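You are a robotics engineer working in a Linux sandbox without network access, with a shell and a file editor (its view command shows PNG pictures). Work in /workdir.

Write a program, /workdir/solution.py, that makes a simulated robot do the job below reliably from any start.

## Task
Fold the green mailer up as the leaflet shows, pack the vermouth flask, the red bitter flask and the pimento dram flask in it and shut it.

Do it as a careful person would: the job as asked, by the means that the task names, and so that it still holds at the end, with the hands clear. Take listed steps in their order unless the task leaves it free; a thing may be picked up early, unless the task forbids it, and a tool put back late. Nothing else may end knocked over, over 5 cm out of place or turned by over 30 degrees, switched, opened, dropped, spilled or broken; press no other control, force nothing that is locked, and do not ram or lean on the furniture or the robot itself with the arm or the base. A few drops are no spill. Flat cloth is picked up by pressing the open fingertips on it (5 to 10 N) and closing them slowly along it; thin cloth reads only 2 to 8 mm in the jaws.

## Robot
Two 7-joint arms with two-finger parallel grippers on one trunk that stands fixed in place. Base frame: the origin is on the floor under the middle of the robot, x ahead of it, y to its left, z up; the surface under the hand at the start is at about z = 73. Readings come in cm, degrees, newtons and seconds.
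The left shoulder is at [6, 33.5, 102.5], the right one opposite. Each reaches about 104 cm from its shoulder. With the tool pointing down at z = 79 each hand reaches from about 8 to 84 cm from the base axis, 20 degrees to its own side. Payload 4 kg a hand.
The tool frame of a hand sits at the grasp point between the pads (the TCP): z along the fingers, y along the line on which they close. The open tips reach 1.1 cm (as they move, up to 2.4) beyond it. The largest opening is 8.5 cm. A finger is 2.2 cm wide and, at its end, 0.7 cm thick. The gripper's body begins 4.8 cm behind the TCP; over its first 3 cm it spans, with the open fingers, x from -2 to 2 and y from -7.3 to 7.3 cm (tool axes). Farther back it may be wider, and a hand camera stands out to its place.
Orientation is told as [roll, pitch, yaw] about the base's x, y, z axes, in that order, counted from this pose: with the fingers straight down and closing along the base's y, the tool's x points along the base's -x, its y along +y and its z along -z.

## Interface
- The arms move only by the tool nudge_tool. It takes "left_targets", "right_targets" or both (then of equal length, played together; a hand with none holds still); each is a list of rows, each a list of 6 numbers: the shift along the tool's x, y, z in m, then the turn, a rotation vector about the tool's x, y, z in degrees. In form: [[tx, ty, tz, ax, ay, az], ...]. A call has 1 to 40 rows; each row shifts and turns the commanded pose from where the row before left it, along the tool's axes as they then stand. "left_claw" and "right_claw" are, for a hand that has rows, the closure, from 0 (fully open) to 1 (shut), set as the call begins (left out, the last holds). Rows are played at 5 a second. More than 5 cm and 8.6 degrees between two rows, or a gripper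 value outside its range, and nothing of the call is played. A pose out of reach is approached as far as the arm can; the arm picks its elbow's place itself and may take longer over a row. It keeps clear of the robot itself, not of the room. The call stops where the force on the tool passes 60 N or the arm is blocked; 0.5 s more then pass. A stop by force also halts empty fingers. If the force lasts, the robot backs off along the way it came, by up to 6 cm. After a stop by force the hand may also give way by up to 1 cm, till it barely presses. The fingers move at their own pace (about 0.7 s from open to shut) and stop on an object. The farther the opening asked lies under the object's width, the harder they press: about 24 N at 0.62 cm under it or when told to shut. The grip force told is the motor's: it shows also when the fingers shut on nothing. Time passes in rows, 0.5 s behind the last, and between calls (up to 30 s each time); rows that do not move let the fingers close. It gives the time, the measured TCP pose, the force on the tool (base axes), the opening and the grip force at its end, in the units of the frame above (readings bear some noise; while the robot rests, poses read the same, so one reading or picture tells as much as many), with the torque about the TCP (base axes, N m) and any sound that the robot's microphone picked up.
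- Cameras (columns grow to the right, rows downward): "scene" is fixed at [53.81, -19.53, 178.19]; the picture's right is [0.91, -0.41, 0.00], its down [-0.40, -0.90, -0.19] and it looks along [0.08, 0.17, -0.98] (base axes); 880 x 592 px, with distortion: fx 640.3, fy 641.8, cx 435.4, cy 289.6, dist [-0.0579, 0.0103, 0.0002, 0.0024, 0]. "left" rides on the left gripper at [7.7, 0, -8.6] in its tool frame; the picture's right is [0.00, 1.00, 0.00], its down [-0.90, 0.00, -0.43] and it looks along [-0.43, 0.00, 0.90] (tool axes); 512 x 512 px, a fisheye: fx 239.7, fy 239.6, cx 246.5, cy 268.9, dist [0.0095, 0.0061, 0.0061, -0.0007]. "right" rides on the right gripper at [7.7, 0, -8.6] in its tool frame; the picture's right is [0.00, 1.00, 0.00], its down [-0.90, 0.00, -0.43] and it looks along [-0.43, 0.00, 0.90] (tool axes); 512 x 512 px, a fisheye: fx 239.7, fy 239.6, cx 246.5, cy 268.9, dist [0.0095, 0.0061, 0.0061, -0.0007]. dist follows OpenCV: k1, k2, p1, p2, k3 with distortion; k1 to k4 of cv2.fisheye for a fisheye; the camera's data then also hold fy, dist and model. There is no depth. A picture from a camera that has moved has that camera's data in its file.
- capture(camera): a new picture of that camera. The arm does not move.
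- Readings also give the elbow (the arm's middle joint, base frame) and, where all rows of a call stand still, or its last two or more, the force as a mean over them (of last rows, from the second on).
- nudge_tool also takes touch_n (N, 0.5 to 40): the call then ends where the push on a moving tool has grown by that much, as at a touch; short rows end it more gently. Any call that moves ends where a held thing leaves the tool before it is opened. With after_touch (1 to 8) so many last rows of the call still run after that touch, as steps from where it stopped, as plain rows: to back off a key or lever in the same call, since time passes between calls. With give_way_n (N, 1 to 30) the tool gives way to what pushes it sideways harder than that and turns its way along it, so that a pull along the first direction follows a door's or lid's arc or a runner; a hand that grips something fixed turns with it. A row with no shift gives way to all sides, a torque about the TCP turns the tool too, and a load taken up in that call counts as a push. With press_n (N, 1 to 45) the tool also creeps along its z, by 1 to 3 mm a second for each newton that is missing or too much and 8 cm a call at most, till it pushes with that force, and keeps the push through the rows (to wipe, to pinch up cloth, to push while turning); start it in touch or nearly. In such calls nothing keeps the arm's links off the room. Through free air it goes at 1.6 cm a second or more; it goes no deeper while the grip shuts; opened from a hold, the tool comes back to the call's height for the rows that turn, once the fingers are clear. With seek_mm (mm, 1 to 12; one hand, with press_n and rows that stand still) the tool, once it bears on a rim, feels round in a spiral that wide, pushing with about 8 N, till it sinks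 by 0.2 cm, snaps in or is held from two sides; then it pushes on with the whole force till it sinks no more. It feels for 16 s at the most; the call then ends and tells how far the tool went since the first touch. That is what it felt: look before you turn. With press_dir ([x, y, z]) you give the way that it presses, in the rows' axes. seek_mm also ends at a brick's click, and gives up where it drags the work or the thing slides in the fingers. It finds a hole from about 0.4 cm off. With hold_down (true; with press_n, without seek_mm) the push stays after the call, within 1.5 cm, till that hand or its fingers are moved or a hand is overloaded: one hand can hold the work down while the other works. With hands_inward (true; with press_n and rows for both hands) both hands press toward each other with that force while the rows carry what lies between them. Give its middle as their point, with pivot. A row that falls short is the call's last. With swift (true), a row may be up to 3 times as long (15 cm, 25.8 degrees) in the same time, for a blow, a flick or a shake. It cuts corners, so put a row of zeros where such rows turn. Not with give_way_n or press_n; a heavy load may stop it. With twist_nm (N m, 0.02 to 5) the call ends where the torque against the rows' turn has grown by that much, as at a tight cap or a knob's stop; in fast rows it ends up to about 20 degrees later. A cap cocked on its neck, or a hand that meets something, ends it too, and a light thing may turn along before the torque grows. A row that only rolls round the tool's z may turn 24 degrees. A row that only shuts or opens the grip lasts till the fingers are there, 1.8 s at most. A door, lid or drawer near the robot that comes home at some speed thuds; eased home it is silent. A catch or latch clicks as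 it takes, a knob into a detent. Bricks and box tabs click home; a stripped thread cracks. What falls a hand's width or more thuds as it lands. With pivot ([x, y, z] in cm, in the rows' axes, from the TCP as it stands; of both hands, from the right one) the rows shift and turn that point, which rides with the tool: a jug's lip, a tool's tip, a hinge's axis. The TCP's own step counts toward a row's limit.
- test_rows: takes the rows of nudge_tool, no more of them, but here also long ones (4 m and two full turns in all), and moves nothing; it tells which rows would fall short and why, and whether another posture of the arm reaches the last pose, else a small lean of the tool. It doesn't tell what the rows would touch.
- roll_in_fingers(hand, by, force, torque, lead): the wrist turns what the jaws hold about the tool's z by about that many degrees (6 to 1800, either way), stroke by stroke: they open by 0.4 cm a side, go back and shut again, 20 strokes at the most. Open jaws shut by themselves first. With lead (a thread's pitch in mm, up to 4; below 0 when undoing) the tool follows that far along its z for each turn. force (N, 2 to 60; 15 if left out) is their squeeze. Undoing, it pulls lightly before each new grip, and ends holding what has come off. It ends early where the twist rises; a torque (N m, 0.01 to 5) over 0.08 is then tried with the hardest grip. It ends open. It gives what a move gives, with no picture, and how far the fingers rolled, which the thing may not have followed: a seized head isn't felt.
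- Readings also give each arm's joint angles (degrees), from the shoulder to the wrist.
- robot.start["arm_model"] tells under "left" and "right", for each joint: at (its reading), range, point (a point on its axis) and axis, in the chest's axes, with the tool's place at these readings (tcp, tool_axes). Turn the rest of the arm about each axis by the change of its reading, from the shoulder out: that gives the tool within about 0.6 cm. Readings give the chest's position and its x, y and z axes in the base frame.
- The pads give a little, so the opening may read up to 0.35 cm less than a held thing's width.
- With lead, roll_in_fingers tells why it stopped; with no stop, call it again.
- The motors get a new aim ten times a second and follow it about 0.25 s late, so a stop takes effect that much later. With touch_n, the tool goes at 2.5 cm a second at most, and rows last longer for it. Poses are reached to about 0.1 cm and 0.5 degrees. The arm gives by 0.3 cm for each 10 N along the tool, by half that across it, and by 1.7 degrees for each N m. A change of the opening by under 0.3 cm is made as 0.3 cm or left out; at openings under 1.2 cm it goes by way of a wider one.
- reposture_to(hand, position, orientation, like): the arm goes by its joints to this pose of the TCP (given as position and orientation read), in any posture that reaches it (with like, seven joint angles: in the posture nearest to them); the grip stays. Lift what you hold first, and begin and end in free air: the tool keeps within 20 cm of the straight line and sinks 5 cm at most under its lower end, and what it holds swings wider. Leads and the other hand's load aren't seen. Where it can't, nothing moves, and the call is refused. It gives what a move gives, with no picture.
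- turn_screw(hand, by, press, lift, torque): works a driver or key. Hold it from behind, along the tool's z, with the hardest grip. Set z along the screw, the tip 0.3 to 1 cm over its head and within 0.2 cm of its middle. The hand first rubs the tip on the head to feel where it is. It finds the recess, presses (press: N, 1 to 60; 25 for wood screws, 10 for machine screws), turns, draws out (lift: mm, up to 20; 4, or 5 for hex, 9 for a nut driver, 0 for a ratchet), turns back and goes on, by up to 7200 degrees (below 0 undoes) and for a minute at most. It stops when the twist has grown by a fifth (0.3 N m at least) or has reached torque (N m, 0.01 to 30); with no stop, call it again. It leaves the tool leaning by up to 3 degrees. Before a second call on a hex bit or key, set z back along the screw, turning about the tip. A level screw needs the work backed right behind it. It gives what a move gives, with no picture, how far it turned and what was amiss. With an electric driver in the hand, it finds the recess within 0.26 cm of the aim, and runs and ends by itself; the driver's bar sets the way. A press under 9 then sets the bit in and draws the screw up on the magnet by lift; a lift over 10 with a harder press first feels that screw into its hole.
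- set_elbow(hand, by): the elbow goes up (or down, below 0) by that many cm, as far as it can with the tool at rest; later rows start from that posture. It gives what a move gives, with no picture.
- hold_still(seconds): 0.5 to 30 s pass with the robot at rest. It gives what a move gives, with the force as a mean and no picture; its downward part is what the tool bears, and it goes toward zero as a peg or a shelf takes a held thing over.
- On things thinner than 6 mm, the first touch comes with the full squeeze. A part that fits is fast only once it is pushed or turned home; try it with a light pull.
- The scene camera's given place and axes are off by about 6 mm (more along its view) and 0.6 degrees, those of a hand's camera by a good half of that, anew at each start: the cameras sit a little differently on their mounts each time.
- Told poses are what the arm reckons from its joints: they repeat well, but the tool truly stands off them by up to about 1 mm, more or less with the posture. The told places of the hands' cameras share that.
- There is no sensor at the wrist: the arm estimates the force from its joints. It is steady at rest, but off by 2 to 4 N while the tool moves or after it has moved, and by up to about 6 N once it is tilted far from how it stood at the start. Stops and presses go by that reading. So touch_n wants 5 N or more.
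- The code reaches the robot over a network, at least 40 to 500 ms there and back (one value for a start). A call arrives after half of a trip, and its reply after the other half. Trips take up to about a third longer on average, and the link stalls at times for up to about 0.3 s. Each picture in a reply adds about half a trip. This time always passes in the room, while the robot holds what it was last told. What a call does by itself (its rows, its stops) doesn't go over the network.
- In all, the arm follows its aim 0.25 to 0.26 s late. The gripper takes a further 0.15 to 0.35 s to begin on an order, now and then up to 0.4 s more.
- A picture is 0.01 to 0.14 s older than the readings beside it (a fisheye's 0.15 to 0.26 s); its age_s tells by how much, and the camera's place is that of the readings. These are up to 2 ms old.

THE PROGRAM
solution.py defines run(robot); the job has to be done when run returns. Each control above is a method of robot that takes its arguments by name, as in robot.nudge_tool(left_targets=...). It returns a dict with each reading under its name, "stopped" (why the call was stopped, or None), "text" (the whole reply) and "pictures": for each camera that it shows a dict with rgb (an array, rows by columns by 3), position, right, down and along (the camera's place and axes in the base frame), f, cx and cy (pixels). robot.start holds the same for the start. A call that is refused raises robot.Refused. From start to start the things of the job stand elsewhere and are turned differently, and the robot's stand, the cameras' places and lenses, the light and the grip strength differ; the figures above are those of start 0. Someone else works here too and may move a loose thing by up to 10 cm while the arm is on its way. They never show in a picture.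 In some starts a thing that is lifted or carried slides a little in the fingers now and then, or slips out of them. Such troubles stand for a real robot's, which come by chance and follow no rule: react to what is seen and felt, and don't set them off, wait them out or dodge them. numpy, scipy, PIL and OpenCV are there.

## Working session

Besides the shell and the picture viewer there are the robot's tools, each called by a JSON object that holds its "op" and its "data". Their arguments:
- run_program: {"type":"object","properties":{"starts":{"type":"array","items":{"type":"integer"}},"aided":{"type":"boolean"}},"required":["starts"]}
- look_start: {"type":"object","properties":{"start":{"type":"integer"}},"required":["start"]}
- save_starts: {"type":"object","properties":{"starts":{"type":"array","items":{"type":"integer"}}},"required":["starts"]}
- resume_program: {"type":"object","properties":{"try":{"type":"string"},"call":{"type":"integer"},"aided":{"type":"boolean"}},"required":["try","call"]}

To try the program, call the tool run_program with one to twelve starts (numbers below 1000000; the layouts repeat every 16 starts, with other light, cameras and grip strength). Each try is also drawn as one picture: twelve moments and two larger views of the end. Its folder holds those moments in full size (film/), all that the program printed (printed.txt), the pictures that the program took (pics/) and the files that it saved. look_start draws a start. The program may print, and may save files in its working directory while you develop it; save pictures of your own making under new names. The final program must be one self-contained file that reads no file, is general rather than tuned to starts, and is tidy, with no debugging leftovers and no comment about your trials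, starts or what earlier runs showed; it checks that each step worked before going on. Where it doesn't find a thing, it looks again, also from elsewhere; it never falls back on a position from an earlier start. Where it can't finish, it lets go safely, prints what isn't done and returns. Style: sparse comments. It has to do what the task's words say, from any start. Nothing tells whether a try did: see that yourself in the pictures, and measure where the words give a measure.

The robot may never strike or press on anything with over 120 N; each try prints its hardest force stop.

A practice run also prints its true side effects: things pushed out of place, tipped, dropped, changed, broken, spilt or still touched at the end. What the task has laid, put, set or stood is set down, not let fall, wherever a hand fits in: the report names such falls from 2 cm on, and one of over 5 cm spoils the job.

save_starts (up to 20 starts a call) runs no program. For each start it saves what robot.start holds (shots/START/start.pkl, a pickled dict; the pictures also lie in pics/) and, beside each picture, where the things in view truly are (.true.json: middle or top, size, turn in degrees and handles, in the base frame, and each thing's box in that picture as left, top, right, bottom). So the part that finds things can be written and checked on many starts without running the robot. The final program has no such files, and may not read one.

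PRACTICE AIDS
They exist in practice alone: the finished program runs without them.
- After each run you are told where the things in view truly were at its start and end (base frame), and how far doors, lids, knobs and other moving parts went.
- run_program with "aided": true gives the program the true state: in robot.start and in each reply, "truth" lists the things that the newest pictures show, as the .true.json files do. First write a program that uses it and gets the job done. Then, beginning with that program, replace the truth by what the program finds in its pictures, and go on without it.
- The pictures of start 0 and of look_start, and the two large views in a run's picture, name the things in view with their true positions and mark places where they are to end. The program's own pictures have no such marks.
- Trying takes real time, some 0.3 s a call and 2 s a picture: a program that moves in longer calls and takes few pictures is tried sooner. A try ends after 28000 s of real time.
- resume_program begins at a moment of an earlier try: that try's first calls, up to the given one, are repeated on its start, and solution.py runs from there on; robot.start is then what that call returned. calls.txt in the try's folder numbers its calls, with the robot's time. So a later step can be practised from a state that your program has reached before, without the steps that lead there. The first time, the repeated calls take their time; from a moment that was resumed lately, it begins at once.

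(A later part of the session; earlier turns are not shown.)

{"op": "run_program", "data": {"starts": [112,113,114,115,116,117,120,121,122,125,126,127], "aided": true}}

```text
start 112: the program ran to its end; ended at 949 s after 448 calls; force stops 0; side effects: none; picture: runs/058_start112/film.png
truly, at the start (base frame, cm): green mailer middle [53.8, 22.7, 73.1], turned -71.0 degrees; vermouth flask middle [59.7, -15.2, 74.1], turned 76.0 degrees; green mailer inside top [54.1, 22.8, 73.3], turned -71.0 degrees; red bitter flask middle [53.7, -26.9, 74.1], turned 41.0 degrees; pimento dram flask middle [73.1, -22.5, 74.1], turned 26.0 degrees; green mailer front wall middle [45.6, 19.9, 73.1], turned to 0.0 degrees (shut 90.0, open 0.0); green mailer right front ear middle [49.6, 8.5, 73.1], turned to -0.0 degrees (shut 90.0, open 0.0); green mailer right outer wall middle [57.8, 10.8, 73.1], turned to -0.0 degrees (shut 90.0, open 0.0); green mailer right wall top middle [58.8, 7.8, 73.1], turned to 0.0 degrees (shut 90.0, open 0.0); green mailer back wall middle [62.0, 25.5, 73.1], turned to -0.0 degrees (shut 90.0, open 0.0); green mailer right back ear middle [65.7, 14.0, 73.1], turned to 0.0 degrees (shut 90.0, open 0.0); green mailer right inner wall middle [59.8, 5.0, 73.1], turned to 0.0 degrees (shut 90.0, open 0.0); green mailer left front ear middle [41.8, 31.4, 73.1], turned to -0.0 degrees (shut 90.0, open 0.0); green mailer left outer wall middle [49.7, 34.6, 73.1], turned to -0.0 degrees (shut 90.0, open 0.0); green mailer left wall top middle [48.7, 37.5, 73.1], turned to 0.0 degrees (shut 90.0, open 0.0); green mailer left back ear middle [57.9, 36.9, 73.1], turned to 0.0 degrees (shut 90.0, open 0.0)
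truly, at the end (base frame, cm): green mailer middle [54.5, 6.0, 73.1], turned -94.0 degrees; green mailer left wall top middle [55.1, 15.5, 78.6], turned to 92.7 degrees (shut 90.0, open 0.0); green mailer right wall top middle [53.9, -3.5, 78.6], turned to 92.7 degrees (shut 90.0, open 0.0); green mailer left outer wall middle [55.1, 15.9, 75.9], turned to 89.5 degrees (shut 90.0, open 0.0); green mailer left lid wing middle [55.0, 14.6, 76.4], turned to 93.6 degrees (shut 90.0, open 0.0); green mailer left inner wall middle [55.1, 15.1, 75.9], turned to 86.6 degrees (shut 90.0, open 0.0); green mailer right outer wall middle [53.9, -3.8, 75.9], turned to 89.5 degrees (shut 90.0, open 0.0); green mailer right lid wing middle [53.9, -2.5, 76.4], turned to 95.5 degrees (shut 90.0, open 0.0); green mailer right inner wall middle [53.9, -3.1, 75.9], turned to 86.6 degrees (shut 90.0, open 0.0); green mailer lid middle [54.5, 6.0, 78.4], turned to 91.1 degrees (shut 90.0, open 0.0); green mailer front wall middle [48.6, 6.4, 75.9], turned to 89.3 degrees (shut 90.0, open 0.0); green mailer tuck flap middle [48.9, 6.4, 75.8], turned to 88.4 degrees (shut 90.0, open 0.0); green mailer back wall middle [60.3, 5.6, 75.9], turned to 91.2 degrees (shut 90.0, open 0.0)
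truly, parts that move: green mailer front wall turns from 90 (shut) to 0 (open) degrees: 0 at the start, 0 to 134 on the way, 89.3 at the end; green mailer right front ear turns from 90 (shut) to 0 (open) degrees: -0 at the start, -0 to 161.4 on the way, 89.5 at the end; green mailer right outer wall turns from 90 (shut) to 0 (open) degrees: -0 at the start, -0 to 90.6 on the way, 89.5 at the end; green mailer right wall top turns from 90 (shut) to 0 (open) degrees: 0 at the start, -0.1 to 98.5 on the way, 92.7 at the end; green mailer back wall turns from 90 (shut) to 0 (open) degrees: -0 at the start, -0 to 135.1 on the way, 91.2 at the end; green mailer right back ear turns from 90 (shut) to 0 (open) degrees: 0 at the start, -1.4 to 160.9 on the way, 90.1 at the end; green mailer right inner wall turns from 90 (shut) to 0 (open) degrees: 0 at the start, 0 to 109.2 on the way, 86.6 at the end; green mailer left front ear turns from 90 (shut) to 0 (open) degrees: -0 at the start, -0 to 155.4 on the way, 89.5 at the end

start 113: the program ran to its end; ended at 848 s after 427 calls; force stops 0; side effects: none; picture: runs/058_start113/film.png
truly, at the start (base frame, cm): green mailer middle [42.6, 16.0, 73.1], turned -94.0 degrees; vermouth flask middle [31.9, -9.3, 74.1], turned 152.0 degrees; green mailer inside top [43.0, 16.0, 73.3], turned -94.0 degrees; red bitter flask middle [57.6, -3.6, 74.1], turned 110.0 degrees; pimento dram flask middle [56.7, -16.8, 74.1], turned 165.0 degrees; green mailer left back ear middle [51.8, 27.5, 73.1], turned to 0.0 degrees (shut 90.0, open 0.0); green mailer left lid wing middle [60.5, 25.6, 73.1], turned to 0.0 degrees (shut 90.0, open 0.0); green mailer left outer wall middle [43.4, 28.6, 73.1], turned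 to -0.0 degrees (shut 90.0, open 0.0); green mailer left wall top middle [43.6, 31.7, 73.1], turned to 0.0 degrees (shut 90.0, open 0.0); green mailer left inner wall middle [43.8, 34.7, 73.1], turned to 0.0 degrees (shut 90.0, open 0.0); green mailer back wall middle [51.2, 15.5, 73.1], turned to -0.0 degrees (shut 90.0, open 0.0); green mailer lid middle [59.7, 14.9, 73.1], turned to -0.0 degrees (shut 90.0, open 0.0); green mailer left front ear middle [34.8, 28.6, 73.1], turned to -0.0 degrees (shut 90.0, open 0.0); green mailer tuck flap middle [67.8, 14.4, 73.1], turned to -0.0 degrees (shut 90.0, open 0.0); green mailer front wall middle [34.0, 16.6, 73.1], turned to 0.0 degrees (shut 90.0, open 0.0); green mailer right inner wall middle [41.4, -2.7, 73.1], turned to 0.0 degrees (shut 90.0, open 0.0)
truly, at the end (base frame, cm): green mailer left wall top middle [43.9, 23.3, 78.6], turned to 92.6 degrees (shut 90.0, open 0.0); green mailer right wall top middle [44.0, 4.3, 78.6], turned to 92.8 degrees (shut 90.0, open 0.0); green mailer left outer wall middle [43.9, 23.7, 75.9], turned to 89.5 degrees (shut 90.0, open 0.0); green mailer left lid wing middle [43.9, 22.4, 76.4], turned to 92.2 degrees (shut 90.0, open 0.0); green mailer left inner wall middle [43.9, 22.9, 75.9], turned to 86.7 degrees (shut 90.0, open 0.0); green mailer right outer wall middle [44.0, 3.9, 75.9], turned to 89.5 degrees (shut 90.0, open 0.0); green mailer right lid wing middle [44.0, 5.2, 76.4], turned to 92.5 degrees (shut 90.0, open 0.0); green mailer right inner wall middle [44.0, 4.7, 75.9], turned to 86.5 degrees (shut 90.0, open 0.0); green mailer lid middle [44.0, 13.8, 78.4], turned to 90.9 degrees (shut 90.0, open 0.0); green mailer front wall middle [38.0, 13.8, 75.9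], turned to 89.0 degrees (shut 90.0, open 0.0); green mailer tuck flap middle [38.3, 13.8, 75.8], turned to 88.6 degrees (shut 90.0, open 0.0); green mailer back wall middle [49.8, 13.8, 75.9], turned to 91.4 degrees (shut 90.0, open 0.0)
truly, parts that move: green mailer left back ear turns from 90 (shut) to 0 (open) degrees: 0 at the start, -2.1 to 156.9 on the way, 89.5 at the end; green mailer left lid wing turns from 90 (shut) to 0 (open) degrees: 0 at the start, -0.4 to 159.1 on the way, 92.2 at the end; green mailer left outer wall turns from 90 (shut) to 0 (open) degrees: -0 at the start, -0 to 90.5 on the way, 89.5 at the end; green mailer left wall top turns from 90 (shut) to 0 (open) degrees: 0 at the start, -0.1 to 99.3 on the way, 92.6 at the end; green mailer left inner wall turns from 90 (shut) to 0 (open) degrees: 0 at the start, 0 to 108.9 on the way, 86.7 at the end; green mailer back wall turns from 90 (shut) to 0 (open) degrees: -0 at the start, -0 to 135.4 on the way, 91.4 at the end; green mailer lid turns from 90 (shut) to 0 (open) degrees: -0 at the start, -8.6 to 91.1 on the way, 90.9 at the end; green mailer left front ear turns from 90 (shut) to 0 (open) degrees: -0 at the start, -0 to 153.1 on the way, 89.5 at the end

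start 114: the program ran to its end; ended at 826 s after 416 calls; force stops 0; side effects: none; picture: runs/058_start114/film.png
truly, at the start (base frame, cm): green mailer middle [49.9, 19.2, 73.2], turned -146.0 degrees; vermouth flask middle [59.0, -29.3, 74.1], turned 119.0 degrees; green mailer inside top [50.2, 18.8, 73.3], turned -146.0 degrees; red bitter flask middle [60.4, -16.7, 74.1], turned -168.0 degrees; pimento dram flask middle [42.5, -24.5, 74.1], turned -82.0 degrees; green mailer front wall middle [45.1, 26.3, 73.2], turned to -0.0 degrees (shut 90.0, open 0.0); green mailer back wall middle [54.8, 12.0, 73.2], turned to -0.1 degrees (shut 90.0, open 0.0); green mailer left outer wall middle [60.4, 26.2, 73.2], turned to -0.0 degrees (shut 90.0, open 0.0); green mailer left front ear middle [55.2, 33.0, 73.2], turned to -0.0 degrees (shut 90.0, open 0.0); green mailer right outer wall middle [39.5, 12.1, 73.2], turned to 0.0 degrees (shut 90.0, open 0.0); green mailer left wall top middle [62.9, 28.0, 73.2], turned to -0.0 degrees (shut 90.0, open 0.0); green mailer right front ear middle [35.1, 19.4, 73.2], turned to 0.0 degrees (shut 90.0, open 0.0); green mailer left back ear middle [64.7, 18.9, 73.2], turned to -0.0 degrees (shut 90.0, open 0.0); green mailer right wall top middle [36.9, 10.4, 73.2], turned to -0.0 degrees (shut 90.0, open 0.0); green mailer right back ear middle [44.7, 5.3, 73.2], turned to 0.0 degrees (shut 90.0, open 0.0); green mailer left inner wall middle [65.4, 29.7, 73.2], turned to 0.0 degrees (shut 90.0, open 0.0)
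truly, at the end (base frame, cm): green mailer right wall top middle [44.4, 3.2, 78.6], turned to 92.5 degrees (shut 90.0, open 0.0); green mailer left wall top middle [44.7, 22.2, 78.6], turned to 92.6 degrees (shut 90.0, open 0.0); green mailer right outer wall middle [44.4, 2.9, 75.9], turned to 89.5 degrees (shut 90.0, open 0.0); green mailer right lid wing middle [44.4, 4.2, 76.4], turned to 94.4 degrees (shut 90.0, open 0.0); green mailer left outer wall middle [44.7, 22.6, 75.9], turned to 89.5 degrees (shut 90.0, open 0.0); green mailer right inner wall middle [44.4, 3.6, 75.9], turned to 86.7 degrees (shut 90.0, open 0.0); green mailer left lid wing middle [44.7, 21.3, 76.4], turned to 92.3 degrees (shut 90.0, open 0.0); green mailer left inner wall middle [44.7, 21.9, 75.9], turned to 86.6 degrees (shut 90.0, open 0.0); green mailer lid middle [44.6, 12.7, 78.4], turned to 91.0 degrees (shut 90.0, open 0.0); green mailer front wall middle [38.6, 12.8, 75.9], turned to 89.2 degrees (shut 90.0, open 0.0); green mailer tuck flap middle [38.9, 12.8, 75.8], turned to 88.5 degrees (shut 90.0, open 0.0); green mailer back wall middle [50.4, 12.6, 75.9], turned to 91.3 degrees (shut 90.0, open 0.0)
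truly, parts that move: green mailer front wall turns from 90 (shut) to 0 (open) degrees: -0 at the start, -0 to 130.1 on the way, 89.2 at the end; green mailer back wall turns from 90 (shut) to 0 (open) degrees: -0.1 at the start, -0.1 to 135.4 on the way, 91.3 at the end; green mailer left outer wall turns from 90 (shut) to 0 (open) degrees: -0 at the start, -0.1 to 90.5 on the way, 89.5 at the end; green mailer left front ear turns from 90 (shut) to 0 (open) degrees: -0 at the start, -0 to 154.2 on the way, 89.5 at the end; green mailer right outer wall turns from 90 (shut) to 0 (open) degrees: 0 at the start, 0 to 90.5 on the way, 89.5 at the end; green mailer left wall top turns from 90 (shut) to 0 (open) degrees: -0 at the start, -0.1 to 98.9 on the way, 92.6 at the end; green mailer right front ear turns from 90 (shut) to 0 (open) degrees: 0 at the start, 0 to 164.1 on the way, 89.6 at the end; green mailer left back ear turns from 90 (shut) to 0 (open) degrees: -0 at the start, -2.1 to 155.4 on the way, 89.5 at the end

start 115: the program ran to its end; ended at 141 s after 72 calls; force stops 0; side effects: none; picture: runs/058_start115/film.png
truly, at the start (base frame, cm): green mailer middle [36.9, 20.9, 73.1], turned -112.0 degrees; vermouth flask middle [43.8, -6.4, 74.1], turned 133.0 degrees; green mailer inside top [37.3, 20.7, 73.3], turned -112.0 degrees; red bitter flask middle [46.8, -18.0, 74.1], turned 126.0 degrees; pimento dram flask middle [59.6, -9.4, 74.1], turned -52.0 degrees; green mailer left back ear middle [49.3, 29.0, 73.1], turned to 0.0 degrees (shut 90.0, open 0.0); green mailer left lid wing middle [57.0, 24.5, 73.1], turned to 0.0 degrees (shut 90.0, open 0.0); green mailer left wall top middle [42.7, 35.5, 73.1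], turned to 0.0 degrees (shut 90.0, open 0.0); green mailer left inner wall middle [43.8, 38.3, 73.1], turned to 0.0 degrees (shut 90.0, open 0.0); green mailer left outer wall middle [41.6, 32.6, 73.1], turned to -0.0 degrees (shut 90.0, open 0.0); green mailer back wall middle [45.0, 17.7, 73.1], turned to -0.0 degrees (shut 90.0, open 0.0); green mailer lid middle [52.9, 14.6, 73.1], turned to -0.0 degrees (shut 90.0, open 0.0); green mailer tuck flap middle [60.4, 11.6, 73.1], turned to -0.0 degrees (shut 90.0, open 0.0); green mailer left front ear middle [33.5, 35.3, 73.1], turned to -0.0 degrees (shut 90.0, open 0.0); leaflet middle [79.6, 10.6, 86.3], turned -97.0 degrees; green mailer front wall middle [28.9, 24.1, 73.1], turned to 0.0 degrees (shut 90.0, open 0.0)
truly, at the end (base frame, cm): green mailer middle [36.9, 20.9, 73.1], turned -112.0 degrees; vermouth flask middle [52.9, -8.3, 74.1], turned 128.0 degrees; green mailer inside top [37.3, 20.7, 73.3], turned -112.0 degrees; red bitter flask middle [46.8, -18.0, 74.1], turned 126.0 degrees; pimento dram flask middle [59.6, -9.4, 74.1], turned -52.0 degrees; green mailer left front ear middle [33.5, 35.3, 73.1], turned to -0.0 degrees (shut 90.0, open 0.0); green mailer left inner wall middle [43.8, 38.3, 73.1], turned to 0.0 degrees (shut 90.0, open 0.0); green mailer left wall top middle [42.7, 35.5, 73.1], turned to 0.0 degrees (shut 90.0, open 0.0); green mailer left outer wall middle [41.6, 32.6, 73.1], turned to -0.0 degrees (shut 90.0, open 0.0); green mailer right inner wall middle [30.1, 3.5, 73.1], turned to 0.0 degrees (shut 90.0, open 0.0); green mailer right back ear middle [40.4, 6.5, 73.1], turned to 0.0 degrees (shut 90.0, open 0.0); green mailer right wall top middle [31.2, 6.3,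 73.1], turned to 0.0 degrees (shut 90.0, open 0.0); green mailer right outer wall middle [32.3, 9.2, 73.1], turned to -0.0 degrees (shut 90.0, open 0.0); green mailer right lid wing middle [49.1, 4.6, 73.1], turned to 0.0 degrees (shut 90.0, open 0.0); green mailer left back ear middle [49.3, 29.0, 73.1], turned to 0.0 degrees (shut 90.0, open 0.0); green mailer front wall middle [28.9, 24.1, 73.1], turned to 0.0 degrees (shut 90.0, open 0.0)
truly, parts that move: green mailer left back ear turns from 90 (shut) to 0 (open) degrees: 0 at the start, 0 to 0 on the way, 0 at the end; green mailer left lid wing turns from 90 (shut) to 0 (open) degrees: 0 at the start, 0 to 0 on the way, 0 at the end; green mailer left wall top turns from 90 (shut) to 0 (open) degrees: 0 at the start, 0 to 0 on the way, 0 at the end; green mailer left inner wall turns from 90 (shut) to 0 (open) degrees: 0 at the start, 0 to 0 on the way, 0 at the end; green mailer left outer wall turns from 90 (shut) to 0 (open) degrees: -0 at the start, -0 to -0 on the way, -0 at the end; green mailer back wall turns from 90 (shut) to 0 (open) degrees: -0 at the start, -0 to -0 on the way, -0 at the end; green mailer lid turns from 90 (shut) to 0 (open) degrees: -0 at the start, -0 to -0 on the way, -0 at the end; green mailer tuck flap turns from 90 (shut) to 0 (open) degrees: -0 at the start, -0 to -0 on the way, -0 at the end

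start 116: the program ran to its end; ended at 820 s after 453 calls; force stops 0; side effects: none; picture: runs/058_start116/film.png
truly, at the start (base frame, cm): green mailer middle [45.2, 28.2, 73.2], turned 21.0 degrees; vermouth flask middle [47.0, -16.5, 74.1], turned 95.0 degrees; green mailer inside top [45.0, 28.6, 73.3], turned 21.0 degrees; red bitter flask middle [35.9, -0.2, 74.1], turned -81.0 degrees; pimento dram flask middle [52.6, -2.8, 74.1], turned -92.0 degrees; green mailer back wall middle [42.1, 36.3, 73.2], turned to -0.1 degrees (shut 90.0, open 0.0); green mailer right back ear middle [53.4, 40.5, 73.2], turned to -0.0 degrees (shut 90.0, open 0.0); green mailer lid middle [39.0, 44.2, 73.1], turned to 0.0 degrees (shut 90.0, open 0.0); green mailer right lid wing middle [49.0, 48.2, 73.1], turned to 0.0 degrees (shut 90.0, open 0.0); green mailer right outer wall middle [56.9, 32.7, 73.2], turned to 0.0 degrees (shut 90.0, open 0.0); green mailer right wall top middle [59.8, 33.8, 73.2], turned to -0.0 degrees (shut 90.0, open 0.0); green mailer left back ear middle [30.8, 31.9, 73.2], turned to -0.0 degrees (shut 90.0, open 0.0); green mailer left lid wing middle [29.0, 40.5, 73.1], turned to 0.0 degrees (shut 90.0, open 0.0); green mailer front wall middle [48.2, 20.1, 73.2], turned to -0.0 degrees (shut 90.0, open 0.0); green mailer tuck flap middle [36.2, 51.8, 73.2], turned to -0.0 degrees (shut 90.0, open 0.0); green mailer right inner wall middle [62.6, 34.9, 73.2], turned to 0.0 degrees (shut 90.0, open 0.0)
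truly, at the end (base frame, cm): green mailer middle [40.2, 17.6, 73.1], turned -88.0 degrees; green mailer right wall top middle [40.6, 8.1, 78.6], turned to 92.7 degrees (shut 90.0, open 0.0); green mailer left wall top middle [39.9, 27.1, 78.6], turned to 92.6 degrees (shut 90.0, open 0.0); green mailer right outer wall middle [40.6, 7.8, 75.9], turned to 89.5 degrees (shut 90.0, open 0.0); green mailer right lid wing middle [40.5, 8.9, 76.4], turned to 90.0 degrees (shut 90.0, open 0.0); green mailer left outer wall middle [39.9, 27.5, 75.9], turned to 89.5 degrees (shut 90.0, open 0.0); green mailer right inner wall middle [40.6, 8.5, 75.9], turned to 86.6 degrees (shut 90.0, open 0.0); green mailer left lid wing middle [39.9, 26.2, 76.4], turned to 93.7 degrees (shut 90.0, open 0.0); green mailer left inner wall middle [39.9, 26.8, 75.9], turned to 86.7 degrees (shut 90.0, open 0.0); green mailer lid middle [40.3, 17.6, 78.4], turned to 91.1 degrees (shut 90.0, open 0.0); green mailer front wall middle [34.3, 17.4, 75.9], turned to 89.3 degrees (shut 90.0, open 0.0); green mailer tuck flap middle [34.6, 17.4, 75.8], turned to 88.4 degrees (shut 90.0, open 0.0); green mailer back wall middle [46.1, 17.8, 75.9], turned to 91.2 degrees (shut 90.0, open 0.0)
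truly, parts that move: green mailer back wall turns from 90 (shut) to 0 (open) degrees: -0.1 at the start, -0.1 to 135.2 on the way, 91.2 at the end; green mailer right back ear turns from 90 (shut) to 0 (open) degrees: -0 at the start, -1.3 to 157 on the way, 89.5 at the end; green mailer lid turns from 90 (shut) to 0 (open) degrees: 0 at the start, -8.1 to 91.2 on the way, 91.1 at the end; green mailer right lid wing turns from 90 (shut) to 0 (open) degrees: 0 at the start, 0 to 153.7 on the way, 90 at the end; green mailer right outer wall turns from 90 (shut) to 0 (open) degrees: 0 at the start, -0.1 to 90.6 on the way, 89.5 at the end; green mailer right wall top turns from 90 (shut) to 0 (open) degrees: -0 at the start, -0.1 to 97.9 on the way, 92.7 at the end; green mailer left back ear turns from 90 (shut) to 0 (open) degrees: -0 at the start, -1.8 to 155.2 on the way, 89.5 at the end; green mailer left lid wing turns from 90 (shut) to 0 (open) degrees: 0 at the start, 0 to 162.1 on the way, 93.7 at the end

start 117: the program ran to its end; ended at 814 s after 418 calls; force stops 0; side effects: none; picture: runs/058_start117/film.png
truly, at the start (base frame, cm): green mailer middle [31.8, 4.0, 73.2], turned -91.0 degrees; vermouth flask middle [27.8, -17.6, 74.4], turned 39.0 degrees; green mailer inside top [32.2, 3.9, 73.3], turned -91.0 degrees; red bitter flask middle [41.3, -31.2, 74.1], turned 80.0 degrees; pimento dram flask middle [47.4, -20.8, 74.1], turned 16.0 degrees; green mailer lid middle [48.9, 3.7, 73.2], turned to 0.0 degrees (shut 90.0, open 0.0); green mailer back wall middle [40.5, 3.8, 73.2], turned to -0.0 degrees (shut 90.0, open 0.0); green mailer left lid wing middle [49.2, 14.4, 73.2], turned to 0.0 degrees (shut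 90.0, open 0.0); green mailer left back ear middle [40.5, 15.9, 73.2], turned to 0.0 degrees (shut 90.0, open 0.0); green mailer tuck flap middle [57.1, 3.5, 73.1], turned to 0.0 degrees (shut 90.0, open 0.0); green mailer right lid wing middle [48.9, -7.0, 73.2], turned to 0.0 degrees (shut 90.0, open 0.0); green mailer right back ear middle [40.1, -8.3, 73.2], turned to -0.0 degrees (shut 90.0, open 0.0); green mailer left outer wall middle [32.0, 16.6, 73.2], turned to -0.0 degrees (shut 90.0, open 0.0); green mailer left wall top middle [32.0, 19.6, 73.2], turned to -0.0 degrees (shut 90.0, open 0.0); green mailer right outer wall middle [31.6, -8.6, 73.2], turned to 0.0 degrees (shut 90.0, open 0.0); green mailer left inner wall middle [32.1, 22.7, 73.2], turned to -0.0 degrees (shut 90.0, open 0.0)
truly, at the end (base frame, cm): green mailer middle [41.2, 17.1, 73.1], turned -87.0 degrees; green mailer right wall top middle [41.6, 7.6, 78.6], turned to 93.0 degrees (shut 90.0, open 0.0); green mailer left wall top middle [40.7, 26.6, 78.6], turned to 92.5 degrees (shut 90.0, open 0.0); green mailer right outer wall middle [41.6, 7.3, 75.9], turned to 89.5 degrees (shut 90.0, open 0.0); green mailer right lid wing middle [41.5, 8.6, 76.4], turned to 93.7 degrees (shut 90.0, open 0.0); green mailer right inner wall middle [41.6, 8.0, 75.9], turned to 86.3 degrees (shut 90.0, open 0.0); green mailer left outer wall middle [40.7, 27.0, 75.9], turned to 89.5 degrees (shut 90.0, open 0.0); green mailer left lid wing middle [40.7, 25.6, 76.4], turned to 94.9 degrees (shut 90.0, open 0.0); green mailer left inner wall middle [40.7, 26.3, 75.9], turned to 86.7 degrees (shut 90.0, open 0.0); green mailer lid middle [41.2, 17.1, 78.4], turned to 91.1 degrees (shut 90.0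, open 0.0); green mailer front wall middle [35.2, 16.8, 75.9], turned to 89.2 degrees (shut 90.0, open 0.0); green mailer tuck flap middle [35.5, 16.9, 75.8], turned to 88.4 degrees (shut 90.0, open 0.0); green mailer back wall middle [47.0, 17.4, 75.9], turned to 91.2 degrees (shut 90.0, open 0.0); leaflet middle [81.0, 3.4, 86.3], turned -88.0 degrees
truly, parts that move: green mailer lid turns from 90 (shut) to 0 (open) degrees: 0 at the start, -8.4 to 91.2 on the way, 91.1 at the end; green mailer back wall turns from 90 (shut) to 0 (open) degrees: -0 at the start, -0 to 135.3 on the way, 91.2 at the end; green mailer left lid wing turns from 90 (shut) to 0 (open) degrees: 0 at the start, -0.1 to 162.2 on the way, 94.9 at the end; green mailer left back ear turns from 90 (shut) to 0 (open) degrees: 0 at the start, -2 to 157.5 on the way, 89.5 at the end; green mailer tuck flap turns from 90 (shut) to 0 (open) degrees: 0 at the start, 0 to 119.6 on the way, 88.4 at the end; green mailer right lid wing turns from 90 (shut) to 0 (open) degrees: 0 at the start, 0 to 159.1 on the way, 93.7 at the end; green mailer right back ear turns from 90 (shut) to 0 (open) degrees: -0 at the start, -1.3 to 162.3 on the way, 89.5 at the end; green mailer left outer wall turns from 90 (shut) to 0 (open) degrees: -0 at the start, -0 to 90.5 on the way, 89.5 at the end

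start 120: the program ran to its end; ended at 828 s after 476 calls; force stops 0; side effects: none; picture: runs/058_start120/film.png
truly, at the start (base frame, cm): green mailer middle [46.5, 9.2, 73.2], turned -126.0 degrees; vermouth flask middle [37.1, -14.1, 74.2], turned -4.0 degrees; green mailer inside top [46.8, 8.9, 73.3], turned -126.0 degrees; red bitter flask middle [60.5, -10.8, 74.4], turned -115.0 degrees; pimento dram flask middle [61.8, -21.7, 74.1], turned 57.0 degrees; green mailer left outer wall middle [53.8, 19.4, 73.2], turned to -0.0 degrees (shut 90.0, open 0.0); green mailer left wall top middle [55.7, 21.9, 73.2], turned to -0.0 degrees (shut 90.0, open 0.0); green mailer left front ear middle [46.6, 23.9, 73.2], turned to -0.0 degrees (shut 90.0, open 0.0); green mailer left inner wall middle [57.4, 24.3, 73.2], turned to -0.0 degrees (shut 90.0, open 0.0); green mailer left back ear middle [60.5, 14.0, 73.2], turned to -0.0 degrees (shut 90.0, open 0.0); green mailer front wall middle [39.5, 14.2, 73.2], turned to -0.0 degrees (shut 90.0, open 0.0); green mailer back wall middle [53.5, 4.1, 73.2], turned to 0.0 degrees (shut 90.0, open 0.0); green mailer left lid wing middle [66.7, 7.7, 73.1], turned to 0.0 degrees (shut 90.0, open 0.0); green mailer lid middle [60.3, -0.9, 73.1], turned to -0.0 degrees (shut 90.0, open 0.0); green mailer right lid wing middle [54.2, -9.7, 73.1], turned to 0.0 degrees (shut 90.0, open 0.0); green mailer right outer wall middle [39.1, -1.0, 73.2], turned to 0.0 degrees (shut 90.0, open 0.0)
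truly, at the end (base frame, cm): green mailer left wall top middle [44.5, 22.8, 78.6], turned to 92.6 degrees (shut 90.0, open 0.0); green mailer right wall top middle [44.3, 3.8, 78.6], turned to 92.7 degrees (shut 90.0, open 0.0); green mailer left outer wall middle [44.5, 23.2, 75.9], turned to 89.5 degrees (shut 90.0, open 0.0); green mailer right outer wall middle [44.3, 3.5, 75.9], turned to 89.5 degrees (shut 90.0, open 0.0); green mailer left lid wing middle [44.5, 21.9, 76.4], turned to 92.3 degrees (shut 90.0, open 0.0); green mailer left inner wall middle [44.5, 22.4, 75.9], turned to 86.7 degrees (shut 90.0, open 0.0); green mailer right lid wing middle [44.3, 4.7, 76.4], turned to 92.0 degrees (shut 90.0, open 0.0); green mailer right inner wall middle [44.3, 4.2, 75.9], turned to 86.5 degrees (shut 90.0, open 0.0); green mailer lid middle [44.4, 13.3, 78.4], turned to 90.9 degrees (shut 90.0, open 0.0); green mailer front wall middle [38.5, 13.4, 75.9], turned to 89.0 degrees (shut 90.0, open 0.0); green mailer tuck flap middle [38.8, 13.4, 75.8], turned to 88.6 degrees (shut 90.0, open 0.0); green mailer back wall middle [50.2, 13.2, 75.9], turned to 91.4 degrees (shut 90.0, open 0.0)
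truly, parts that move: green mailer left outer wall turns from 90 (shut) to 0 (open) degrees: -0 at the start, -0 to 90.5 on the way, 89.5 at the end; green mailer left wall top turns from 90 (shut) to 0 (open) degrees: -0 at the start, -0.1 to 99.6 on the way, 92.6 at the end; green mailer left front ear turns from 90 (shut) to 0 (open) degrees: -0 at the start, -0 to 154.5 on the way, 89.5 at the end; green mailer left inner wall turns from 90 (shut) to 0 (open) degrees: -0 at the start, -0 to 110.3 on the way, 86.7 at the end; green mailer left back ear turns from 90 (shut) to 0 (open) degrees: -0 at the start, -2.1 to 155.2 on the way, 89.5 at the end; green mailer front wall turns from 90 (shut) to 0 (open) degrees: -0 at the start, -0 to 131 on the way, 89 at the end; green mailer back wall turns from 90 (shut) to 0 (open) degrees: 0 at the start, 0 to 135.4 on the way, 91.4 at the end; green mailer left lid wing turns from 90 (shut) to 0 (open) degrees: 0 at the start, -0.1 to 158.2 on the way, 92.3 at the end

start 121: the program ran to its end; ended at 768 s after 437 calls; force stops 0; side effects: none; picture: runs/058_start121/film.png
truly, at the start (base frame, cm): green mailer middle [34.4, 23.2, 73.2], turned -111.0 degrees; vermouth flask middle [39.1, -4.1, 74.1], turned 148.0 degrees; green mailer inside top [34.7, 23.0, 73.3], turned -111.0 degrees; red bitter flask middle [37.5, -16.6, 74.1], turned -71.0 degrees; pimento dram flask middle [25.8, -5.5, 74.1], turned -36.0 degrees; green mailer left inner wall middle [41.1, 40.7, 73.2], turned to 0.0 degrees (shut 90.0, open 0.0); green mailer left wall top middle [40.0, 37.8, 73.2], turned to -0.0 degrees (shut 90.0, open 0.0); green mailer left back ear middle [46.7, 31.4, 73.2], turned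 to -0.0 degrees (shut 90.0, open 0.0); green mailer left outer wall middle [38.9, 34.9, 73.2], turned to 0.0 degrees (shut 90.0, open 0.0); green mailer left lid wing middle [54.3, 27.0, 73.1], turned to 0.0 degrees (shut 90.0, open 0.0); green mailer left front ear middle [30.7, 37.5, 73.2], turned to -0.0 degrees (shut 90.0, open 0.0); green mailer back wall middle [42.5, 20.1, 73.2], turned to -0.1 degrees (shut 90.0, open 0.0); green mailer lid middle [50.4, 17.0, 73.1], turned to 0.0 degrees (shut 90.0, open 0.0); green mailer front wall middle [26.3, 26.3, 73.2], turned to -0.0 degrees (shut 90.0, open 0.0); green mailer right lid wing middle [46.7, 7.0, 73.1], turned to 0.0 degrees (shut 90.0, open 0.0); green mailer right back ear middle [38.0, 8.8, 73.2], turned to -0.0 degrees (shut 90.0, open 0.0)
truly, at the end (base frame, cm): green mailer right wall top middle [44.2, 3.5, 78.6], turned to 93.0 degrees (shut 90.0, open 0.0); green mailer left wall top middle [44.4, 22.5, 78.6], turned to 92.6 degrees (shut 90.0, open 0.0); green mailer right outer wall middle [44.2, 3.2, 75.9], turned to 89.5 degrees (shut 90.0, open 0.0); green mailer left outer wall middle [44.4, 22.9, 75.9], turned to 89.5 degrees (shut 90.0, open 0.0); green mailer right lid wing middle [44.2, 4.4, 76.4], turned to 93.7 degrees (shut 90.0, open 0.0); green mailer left lid wing middle [44.3, 21.6, 76.4], turned to 94.3 degrees (shut 90.0, open 0.0); green mailer right inner wall middle [44.2, 3.9, 75.9], turned to 86.2 degrees (shut 90.0, open 0.0); green mailer left inner wall middle [44.4, 22.1, 75.9], turned to 86.6 degrees (shut 90.0, open 0.0); green mailer lid middle [44.3, 13.0, 78.4], turned to 91.0 degrees (shut 90.0, open 0.0); green mailer front wall middle [38.4, 13.0, 75.9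], turned to 89.2 degrees (shut 90.0, open 0.0); green mailer tuck flap middle [38.7, 13.0, 75.8], turned to 88.5 degrees (shut 90.0, open 0.0); green mailer back wall middle [50.1, 13.0, 75.9], turned to 91.3 degrees (shut 90.0, open 0.0)
truly, parts that move: green mailer left inner wall turns from 90 (shut) to 0 (open) degrees: 0 at the start, 0 to 108.8 on the way, 86.6 at the end; green mailer left wall top turns from 90 (shut) to 0 (open) degrees: -0 at the start, -0.1 to 99.2 on the way, 92.6 at the end; green mailer left back ear turns from 90 (shut) to 0 (open) degrees: -0 at the start, -2 to 157.6 on the way, 89.5 at the end; green mailer left outer wall turns from 90 (shut) to 0 (open) degrees: 0 at the start, -0.1 to 90.5 on the way, 89.5 at the end; green mailer left lid wing turns from 90 (shut) to 0 (open) degrees: 0 at the start, -0.1 to 161.4 on the way, 94.3 at the end; green mailer left front ear turns from 90 (shut) to 0 (open) degrees: -0 at the start, -0 to 152.4 on the way, 89.5 at the end; green mailer back wall turns from 90 (shut) to 0 (open) degrees: -0.1 at the start, -0.1 to 135.3 on the way, 91.3 at the end; green mailer lid turns from 90 (shut) to 0 (open) degrees: 0 at the start, -7.7 to 91.1 on the way, 91 at the end

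start 122: the program ran to its end; ended at 861 s after 439 calls; force stops 0; side effects: none; picture: runs/058_start122/film.png
truly, at the start (base frame, cm): green mailer middle [42.4, 12.7, 73.2], turned -72.0 degrees; vermouth flask middle [40.4, -4.3, 74.4], turned -95.0 degrees; green mailer inside top [42.7, 12.8, 73.3], turned -72.0 degrees; red bitter flask middle [34.0, -14.1, 74.1], turned -118.0 degrees; pimento dram flask middle [56.2, -8.3, 74.1], turned -45.0 degrees; green mailer left lid wing middle [55.6, 28.2, 73.1], turned to 0.0 degrees (shut 90.0, open 0.0); green mailer left back ear middle [46.8, 26.8, 73.2], turned to 0.0 degrees (shut 90.0, open 0.0); green mailer lid middle [58.7, 17.9, 73.2], turned to 0.0 degrees (shut 90.0, open 0.0); green mailer tuck flap middle [66.4, 20.4, 73.1], turned to 0.0 degrees (shut 90.0, open 0.0); green mailer back wall middle [50.6, 15.3, 73.2], turned to -0.0 degrees (shut 90.0, open 0.0); green mailer left outer wall middle [38.5, 24.7, 73.2], turned to -0.0 degrees (shut 90.0, open 0.0); green mailer left wall top middle [37.6, 27.7, 73.2], turned to -0.0 degrees (shut 90.0, open 0.0); green mailer left inner wall middle [36.7, 30.5, 73.2], turned to -0.0 degrees (shut 90.0, open 0.0); leaflet middle [82.2, 29.5, 86.3], turned -90.0 degrees; green mailer right inner wall middle [48.1, -5.1, 73.1], turned to 0.0 degrees (shut 90.0, open 0.0); green mailer right wall top middle [47.1, -2.2, 73.1], turned to -0.0 degrees (shut 90.0, open 0.0)
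truly, at the end (base frame, cm): green mailer left wall top middle [42.4, 22.7, 78.6], turned to 92.6 degrees (shut 90.0, open 0.0); green mailer right wall top middle [44.2, 3.8, 78.6], turned to 92.9 degrees (shut 90.0, open 0.0); green mailer left outer wall middle [42.4, 23.1, 75.9], turned to 89.5 degrees (shut 90.0, open 0.0); green mailer left lid wing middle [42.5, 21.8, 76.4], turned to 93.0 degrees (shut 90.0, open 0.0); green mailer left inner wall middle [42.5, 22.3, 75.9], turned to 86.6 degrees (shut 90.0, open 0.0); green mailer right outer wall middle [44.3, 3.4, 75.9], turned to 89.5 degrees (shut 90.0, open 0.0); green mailer right lid wing middle [44.1, 4.7, 76.4], turned to 92.4 degrees (shut 90.0, open 0.0); green mailer right inner wall middle [44.2, 4.1, 75.9], turned to 86.3 degrees (shut 90.0, open 0.0); green mailer lid middle [43.4, 13.2, 78.4], turned to 91.0 degrees (shut 90.0, open 0.0); green mailer front wall middle [37.4, 12.7, 75.9], turned to 89.1 degrees (shut 90.0, open 0.0); green mailer back wall middle [49.1, 13.8, 75.9], turned to 91.3 degrees (shut 90.0, open 0.0); leaflet middle [82.2, 29.5, 86.3], turned -90.0 degrees
truly, parts that move: green mailer left lid wing turns from 90 (shut) to 0 (open) degrees: 0 at the start, -0.2 to 160.1 on the way, 93 at the end; green mailer left back ear turns from 90 (shut) to 0 (open) degrees: 0 at the start, -2.2 to 156.7 on the way, 89.5 at the end; green mailer lid turns from 90 (shut) to 0 (open) degrees: 0 at the start, -7.9 to 91.1 on the way, 91 at the end; green mailer tuck flap turns from 90 (shut) to 0 (open) degrees: 0 at the start, 0 to 119.6 on the way, 88.6 at the end; green mailer back wall turns from 90 (shut) to 0 (open) degrees: -0 at the start, -0 to 135.4 on the way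, 91.3 at the end; green mailer left outer wall turns from 90 (shut) to 0 (open) degrees: -0 at the start, -0 to 90.5 on the way, 89.5 at the end; green mailer left wall top turns from 90 (shut) to 0 (open) degrees: -0 at the start, -0.1 to 99.3 on the way, 92.6 at the end; green mailer left inner wall turns from 90 (shut) to 0 (open) degrees: -0 at the start, -0 to 110.2 on the way, 86.6 at the end

start 125: the program ran to its end; ended at 822 s after 425 calls; force stops 0; side effects: none; picture: runs/058_start125/film.png
truly, at the start (base frame, cm): green mailer middle [48.9, 10.4, 73.1], turned -69.0 degrees; vermouth flask middle [34.1, -29.0, 74.1], turned 177.0 degrees; green mailer inside top [49.3, 10.6, 73.3], turned -69.0 degrees; red bitter flask middle [31.5, -18.2, 74.1], turned 67.0 degrees; pimento dram flask middle [46.2, -14.8, 74.1], turned 45.0 degrees; green mailer back wall middle [57.0, 13.6, 73.1], turned to -0.0 degrees (shut 90.0, open 0.0); green mailer left back ear middle [52.4, 24.8, 73.1], turned to 0.0 degrees (shut 90.0, open 0.0); green mailer left outer wall middle [44.3, 22.2, 73.1], turned to -0.0 degrees (shut 90.0, open 0.0); green mailer lid middle [64.8, 16.7, 73.1], turned to -0.0 degrees (shut 90.0, open 0.0); green mailer front wall middle [40.9, 7.3, 73.1], turned to 0.0 degrees (shut 90.0, open 0.0); green mailer left wall top middle [43.2, 25.0, 73.1], turned to 0.0 degrees (shut 90.0, open 0.0); green mailer right inner wall middle [55.7, -7.0, 73.1], turned to 0.0 degrees (shut 90.0, open 0.0); green mailer left lid wing middle [61.1, 26.7, 73.1], turned to 0.0 degrees (shut 90.0, open 0.0); green mailer right back ear middle [61.2, 2.3, 73.1], turned to 0.0 degrees (shut 90.0, open 0.0); green mailer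 right outer wall middle [53.5, -1.3, 73.1], turned to -0.0 degrees (shut 90.0, open 0.0); green mailer left front ear middle [36.5, 18.6, 73.1], turned to -0.0 degrees (shut 90.0, open 0.0)
truly, at the end (base frame, cm): green mailer left wall top middle [43.6, 22.5, 78.6], turned to 92.5 degrees (shut 90.0, open 0.0); green mailer right wall top middle [45.9, 3.5, 78.6], turned to 92.6 degrees (shut 90.0, open 0.0); green mailer left outer wall middle [43.5, 22.8, 75.9], turned to 89.5 degrees (shut 90.0, open 0.0); green mailer left lid wing middle [43.7, 21.5, 76.4], turned to 94.0 degrees (shut 90.0, open 0.0); green mailer left inner wall middle [43.6, 22.1, 75.9], turned to 86.8 degrees (shut 90.0, open 0.0); green mailer right outer wall middle [45.9, 3.2, 75.9], turned to 89.5 degrees (shut 90.0, open 0.0); green mailer right lid wing middle [45.7, 4.5, 76.4], turned to 93.5 degrees (shut 90.0, open 0.0); green mailer right inner wall middle [45.8, 3.9, 75.9], turned to 86.6 degrees (shut 90.0, open 0.0); green mailer lid middle [44.8, 13.0, 78.4], turned to 91.1 degrees (shut 90.0, open 0.0); green mailer front wall middle [38.8, 12.3, 75.9], turned to 89.3 degrees (shut 90.0, open 0.0); green mailer back wall middle [50.5, 13.7, 75.9], turned to 91.2 degrees (shut 90.0, open 0.0)
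truly, parts that move: green mailer back wall turns from 90 (shut) to 0 (open) degrees: -0 at the start, -0 to 135.1 on the way, 91.2 at the end; green mailer left back ear turns from 90 (shut) to 0 (open) degrees: 0 at the start, -1.7 to 155.9 on the way, 89.5 at the end; green mailer left outer wall turns from 90 (shut) to 0 (open) degrees: -0 at the start, -0 to 90.5 on the way, 89.5 at the end; green mailer lid turns from 90 (shut) to 0 (open) degrees: -0 at the start, -6.1 to 91.2 on the way, 91.1 at the end; green mailer front wall turns from 90 (shut) to 0 (open) degrees: 0 at the start, 0 to 132 on the way, 89.3 at the end; green mailer left wall top turns from 90 (shut) to 0 (open) degrees: 0 at the start, 0 to 99 on the way, 92.5 at the end; green mailer right inner wall turns from 90 (shut) to 0 (open) degrees: 0 at the start, 0 to 110.3 on the way, 86.6 at the end; green mailer left lid wing turns from 90 (shut) to 0 (open) degrees: 0 at the start, -0.4 to 159.4 on the way, 94 at the end

start 126: the program ran to its end; ended at 1149 s after 781 calls; force stops 0; side effects: none; picture: runs/058_start126/film.png
truly, at the start (base frame, cm): green mailer middle [40.5, 25.8, 73.2], turned -119.0 degrees; vermouth flask middle [61.5, -10.5, 74.1], turned -28.0 degrees; green mailer inside top [40.9, 25.6, 73.3], turned -119.0 degrees; red bitter flask middle [38.3, 1.2, 74.1], turned 67.0 degrees; pimento dram flask middle [35.8, -20.5, 74.1], turned -5.0 degrees; green mailer back wall middle [48.1, 21.5, 73.2], turned to -0.1 degrees (shut 90.0, open 0.0); green mailer left outer wall middle [46.7, 36.8, 73.2], turned to 0.0 degrees (shut 90.0, open 0.0); green mailer left back ear middle [53.9, 32.2, 73.2], turned to -0.0 degrees (shut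 90.0, open 0.0); green mailer left wall top middle [48.2, 39.5, 73.2], turned to -0.0 degrees (shut 90.0, open 0.0); green mailer front wall middle [33.0, 30.0, 73.2], turned to -0.0 degrees (shut 90.0, open 0.0); green mailer left inner wall middle [49.7, 42.1, 73.2], turned to 0.0 degrees (shut 90.0, open 0.0); green mailer left front ear middle [39.0, 40.5, 73.2], turned to -0.0 degrees (shut 90.0, open 0.0); green mailer lid middle [55.5, 17.4, 73.1], turned to 0.0 degrees (shut 90.0, open 0.0); green mailer left lid wing middle [60.9, 26.7, 73.1], turned to 0.0 degrees (shut 90.0, open 0.0); green mailer right back ear middle [42.1, 11.0, 73.2], turned to -0.0 degrees (shut 90.0, open 0.0); green mailer right outer wall middle [34.4, 14.8, 73.2], turned to 0.0 degrees (shut 90.0, open 0.0)
truly, at the end (base frame, cm): green mailer middle [44.5, 13.8, 73.1], turned -92.0 degrees; vermouth flask middle [44.8, 17.5, 74.4], turned -93.0 degrees; green mailer inside top [44.9, 13.8, 73.3], turned -92.0 degrees; red bitter flask middle [18.8, -6.5, 5.7], turned -90.0 degrees; pimento dram flask middle [36.0, -21.6, 74.1], turned -90.0 degrees; green mailer left lid wing middle [50.9, 24.3, 84.5], turned to -0.2 degrees (shut 90.0, open 0.0); green mailer right lid wing middle [50.2, 2.9, 84.5], turned to 0.1 degrees (shut 90.0, open 0.0); green mailer left wall top middle [44.8, 23.3, 78.6], turned to 92.6 degrees (shut 90.0, open 0.0); green mailer right wall top middle [44.1, 4.3, 78.6], turned to 92.6 degrees (shut 90.0, open 0.0); green mailer left outer wall middle [44.8, 23.6, 75.9], turned to 89.5 degrees (shut 90.0, open 0.0); green mailer left inner wall middle [44.8, 22.9, 75.9], turned to 86.6 degrees (shut 90.0, open 0.0); green mailer tuck flap middle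 [50.7, 13.6, 92.5], turned to 0.8 degrees (shut 90.0, open 0.0); green mailer right outer wall middle [44.1, 3.9, 75.9], turned to 89.5 degrees (shut 90.0, open 0.0); green mailer right inner wall middle [44.2, 4.7, 75.9], turned to 86.6 degrees (shut 90.0, open 0.0); green mailer lid middle [50.5, 13.6, 84.4], turned to -0.6 degrees (shut 90.0, open 0.0); green mailer front wall middle [38.6, 14.0, 75.9], turned to 90.4 degrees (shut 90.0, open 0.0)
truly, parts that move: green mailer back wall turns from 90 (shut) to 0 (open) degrees: -0.1 at the start, -0.1 to 135.1 on the way, 89.4 at the end; green mailer left outer wall turns from 90 (shut) to 0 (open) degrees: 0 at the start, -0.1 to 90.5 on the way, 89.5 at the end; green mailer left back ear turns from 90 (shut) to 0 (open) degrees: -0 at the start, -1.7 to 157.6 on the way, 89.5 at the end; green mailer left wall top turns from 90 (shut) to 0 (open) degrees: -0 at the start, -0.1 to 99.4 on the way, 92.6 at the end; green mailer front wall turns from 90 (shut) to 0 (open) degrees: -0 at the start, -0 to 131.1 on the way, 90.4 at the end; green mailer left inner wall turns from 90 (shut) to 0 (open) degrees: 0 at the start, 0 to 108.8 on the way, 86.6 at the end; green mailer left front ear turns from 90 (shut) to 0 (open) degrees: -0 at the start, -0 to 155.9 on the way, 89.5 at the end; green mailer lid turns from 90 (shut) to 0 (open) degrees: 0 at the start, -9 to 10.7 on the way, -0.6 at the end

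start 127: the program ran to its end; ended at 725 s after 432 calls; force stops 0; side effects: none; picture: runs/058_start127/film.png
truly, at the start (base frame, cm): green mailer middle [35.5, 15.2, 73.1], turned -101.0 degrees; vermouth flask middle [49.9, -30.6, 74.1], turned 149.0 degrees; green mailer inside top [35.9, 15.1, 73.3], turned -101.0 degrees; red bitter flask middle [35.5, -25.7, 74.1], turned 79.0 degrees; pimento dram flask middle [39.6, -14.8, 74.1], turned -65.0 degrees; green mailer lid middle [52.3, 11.8, 73.1], turned to -0.0 degrees (shut 90.0, open 0.0); green mailer tuck flap middle [60.3, 10.2, 73.1], turned to -0.0 degrees (shut 90.0, open 0.0); green mailer back wall middle [44.0, 13.5, 73.1], turned to -0.0 degrees (shut 90.0, open 0.0); green mailer left lid wing middle [54.6, 22.3, 73.1], turned to 0.0 degrees (shut 90.0, open 0.0); green mailer right lid wing middle [50.4, 1.3, 73.1], turned to 0.0 degrees (shut 90.0, open 0.0); green mailer left back ear middle [46.2, 25.4, 73.1], turned to 0.0 degrees (shut 90.0, open 0.0); green mailer right back ear middle [41.5, 1.6, 73.1], turned to 0.0 degrees (shut 90.0, open 0.0); leaflet middle [82.1, 12.5, 86.3], turned -88.0 degrees; green mailer left outer wall middle [38.0, 27.5, 73.1], turned to -0.0 degrees (shut 90.0, open 0.0); green mailer right outer wall middle [33.1, 2.8, 73.1], turned to -0.0 degrees (shut 90.0, open 0.0); green mailer left wall top middle [38.6, 30.6, 73.1], turned to 0.0 degrees (shut 90.0, open 0.0)
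truly, at the end (base frame, cm): green mailer left wall top middle [42.7, 25.7, 78.6], turned to 92.6 degrees (shut 90.0, open 0.0); green mailer right wall top middle [43.1, 6.7, 78.6], turned to 92.8 degrees (shut 90.0, open 0.0); green mailer left outer wall middle [42.7, 26.1, 75.9], turned to 89.5 degrees (shut 90.0, open 0.0); green mailer right outer wall middle [43.1, 6.4, 75.9], turned to 89.5 degrees (shut 90.0, open 0.0); green mailer left lid wing middle [42.7, 24.8, 76.4], turned to 94.1 degrees (shut 90.0, open 0.0); green mailer left inner wall middle [42.7, 25.4, 75.9], turned to 86.7 degrees (shut 90.0, open 0.0); green mailer right lid wing middle [43.0, 7.6, 76.4], turned to 92.0 degrees (shut 90.0, open 0.0); green mailer right inner wall middle [43.1, 7.1, 75.9], turned to 86.4 degrees (shut 90.0, open 0.0); green mailer lid middle [42.9, 16.2, 78.4], turned to 90.9 degrees (shut 90.0, open 0.0); green mailer front wall middle [37.0, 16.1, 75.9], turned to 89.0 degrees (shut 90.0, open 0.0); green mailer tuck flap middle [37.3, 16.1, 75.8], turned to 88.6 degrees (shut 90.0, open 0.0); green mailer back wall middle [48.7, 16.3, 75.9], turned to 91.4 degrees (shut 90.0, open 0.0)
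truly, parts that move: green mailer lid turns from 90 (shut) to 0 (open) degrees: -0 at the start, -6.9 to 90.9 on the way, 90.9 at the end; green mailer tuck flap turns from 90 (shut) to 0 (open) degrees: -0 at the start, -0 to 119.2 on the way, 88.6 at the end; green mailer back wall turns from 90 (shut) to 0 (open) degrees: -0 at the start, -0 to 135.3 on the way, 91.4 at the end; green mailer left lid wing turns from 90 (shut) to 0 (open) degrees: 0 at the start, 0 to 161.5 on the way, 94.1 at the end; green mailer right lid wing turns from 90 (shut) to 0 (open) degrees: 0 at the start, 0 to 156.6 on the way, 92 at the end; green mailer left back ear turns from 90 (shut) to 0 (open) degrees: 0 at the start, -2 to 155.8 on the way, 89.5 at the end; green mailer right back ear turns from 90 (shut) to 0 (open) degrees: 0 at the start, -1.3 to 160.7 on the way, 89.5 at the end; green mailer left outer wall turns from 90 (shut) to 0 (open) degrees: -0 at the start, -0 to 90.5 on the way, 89.5 at the end
```

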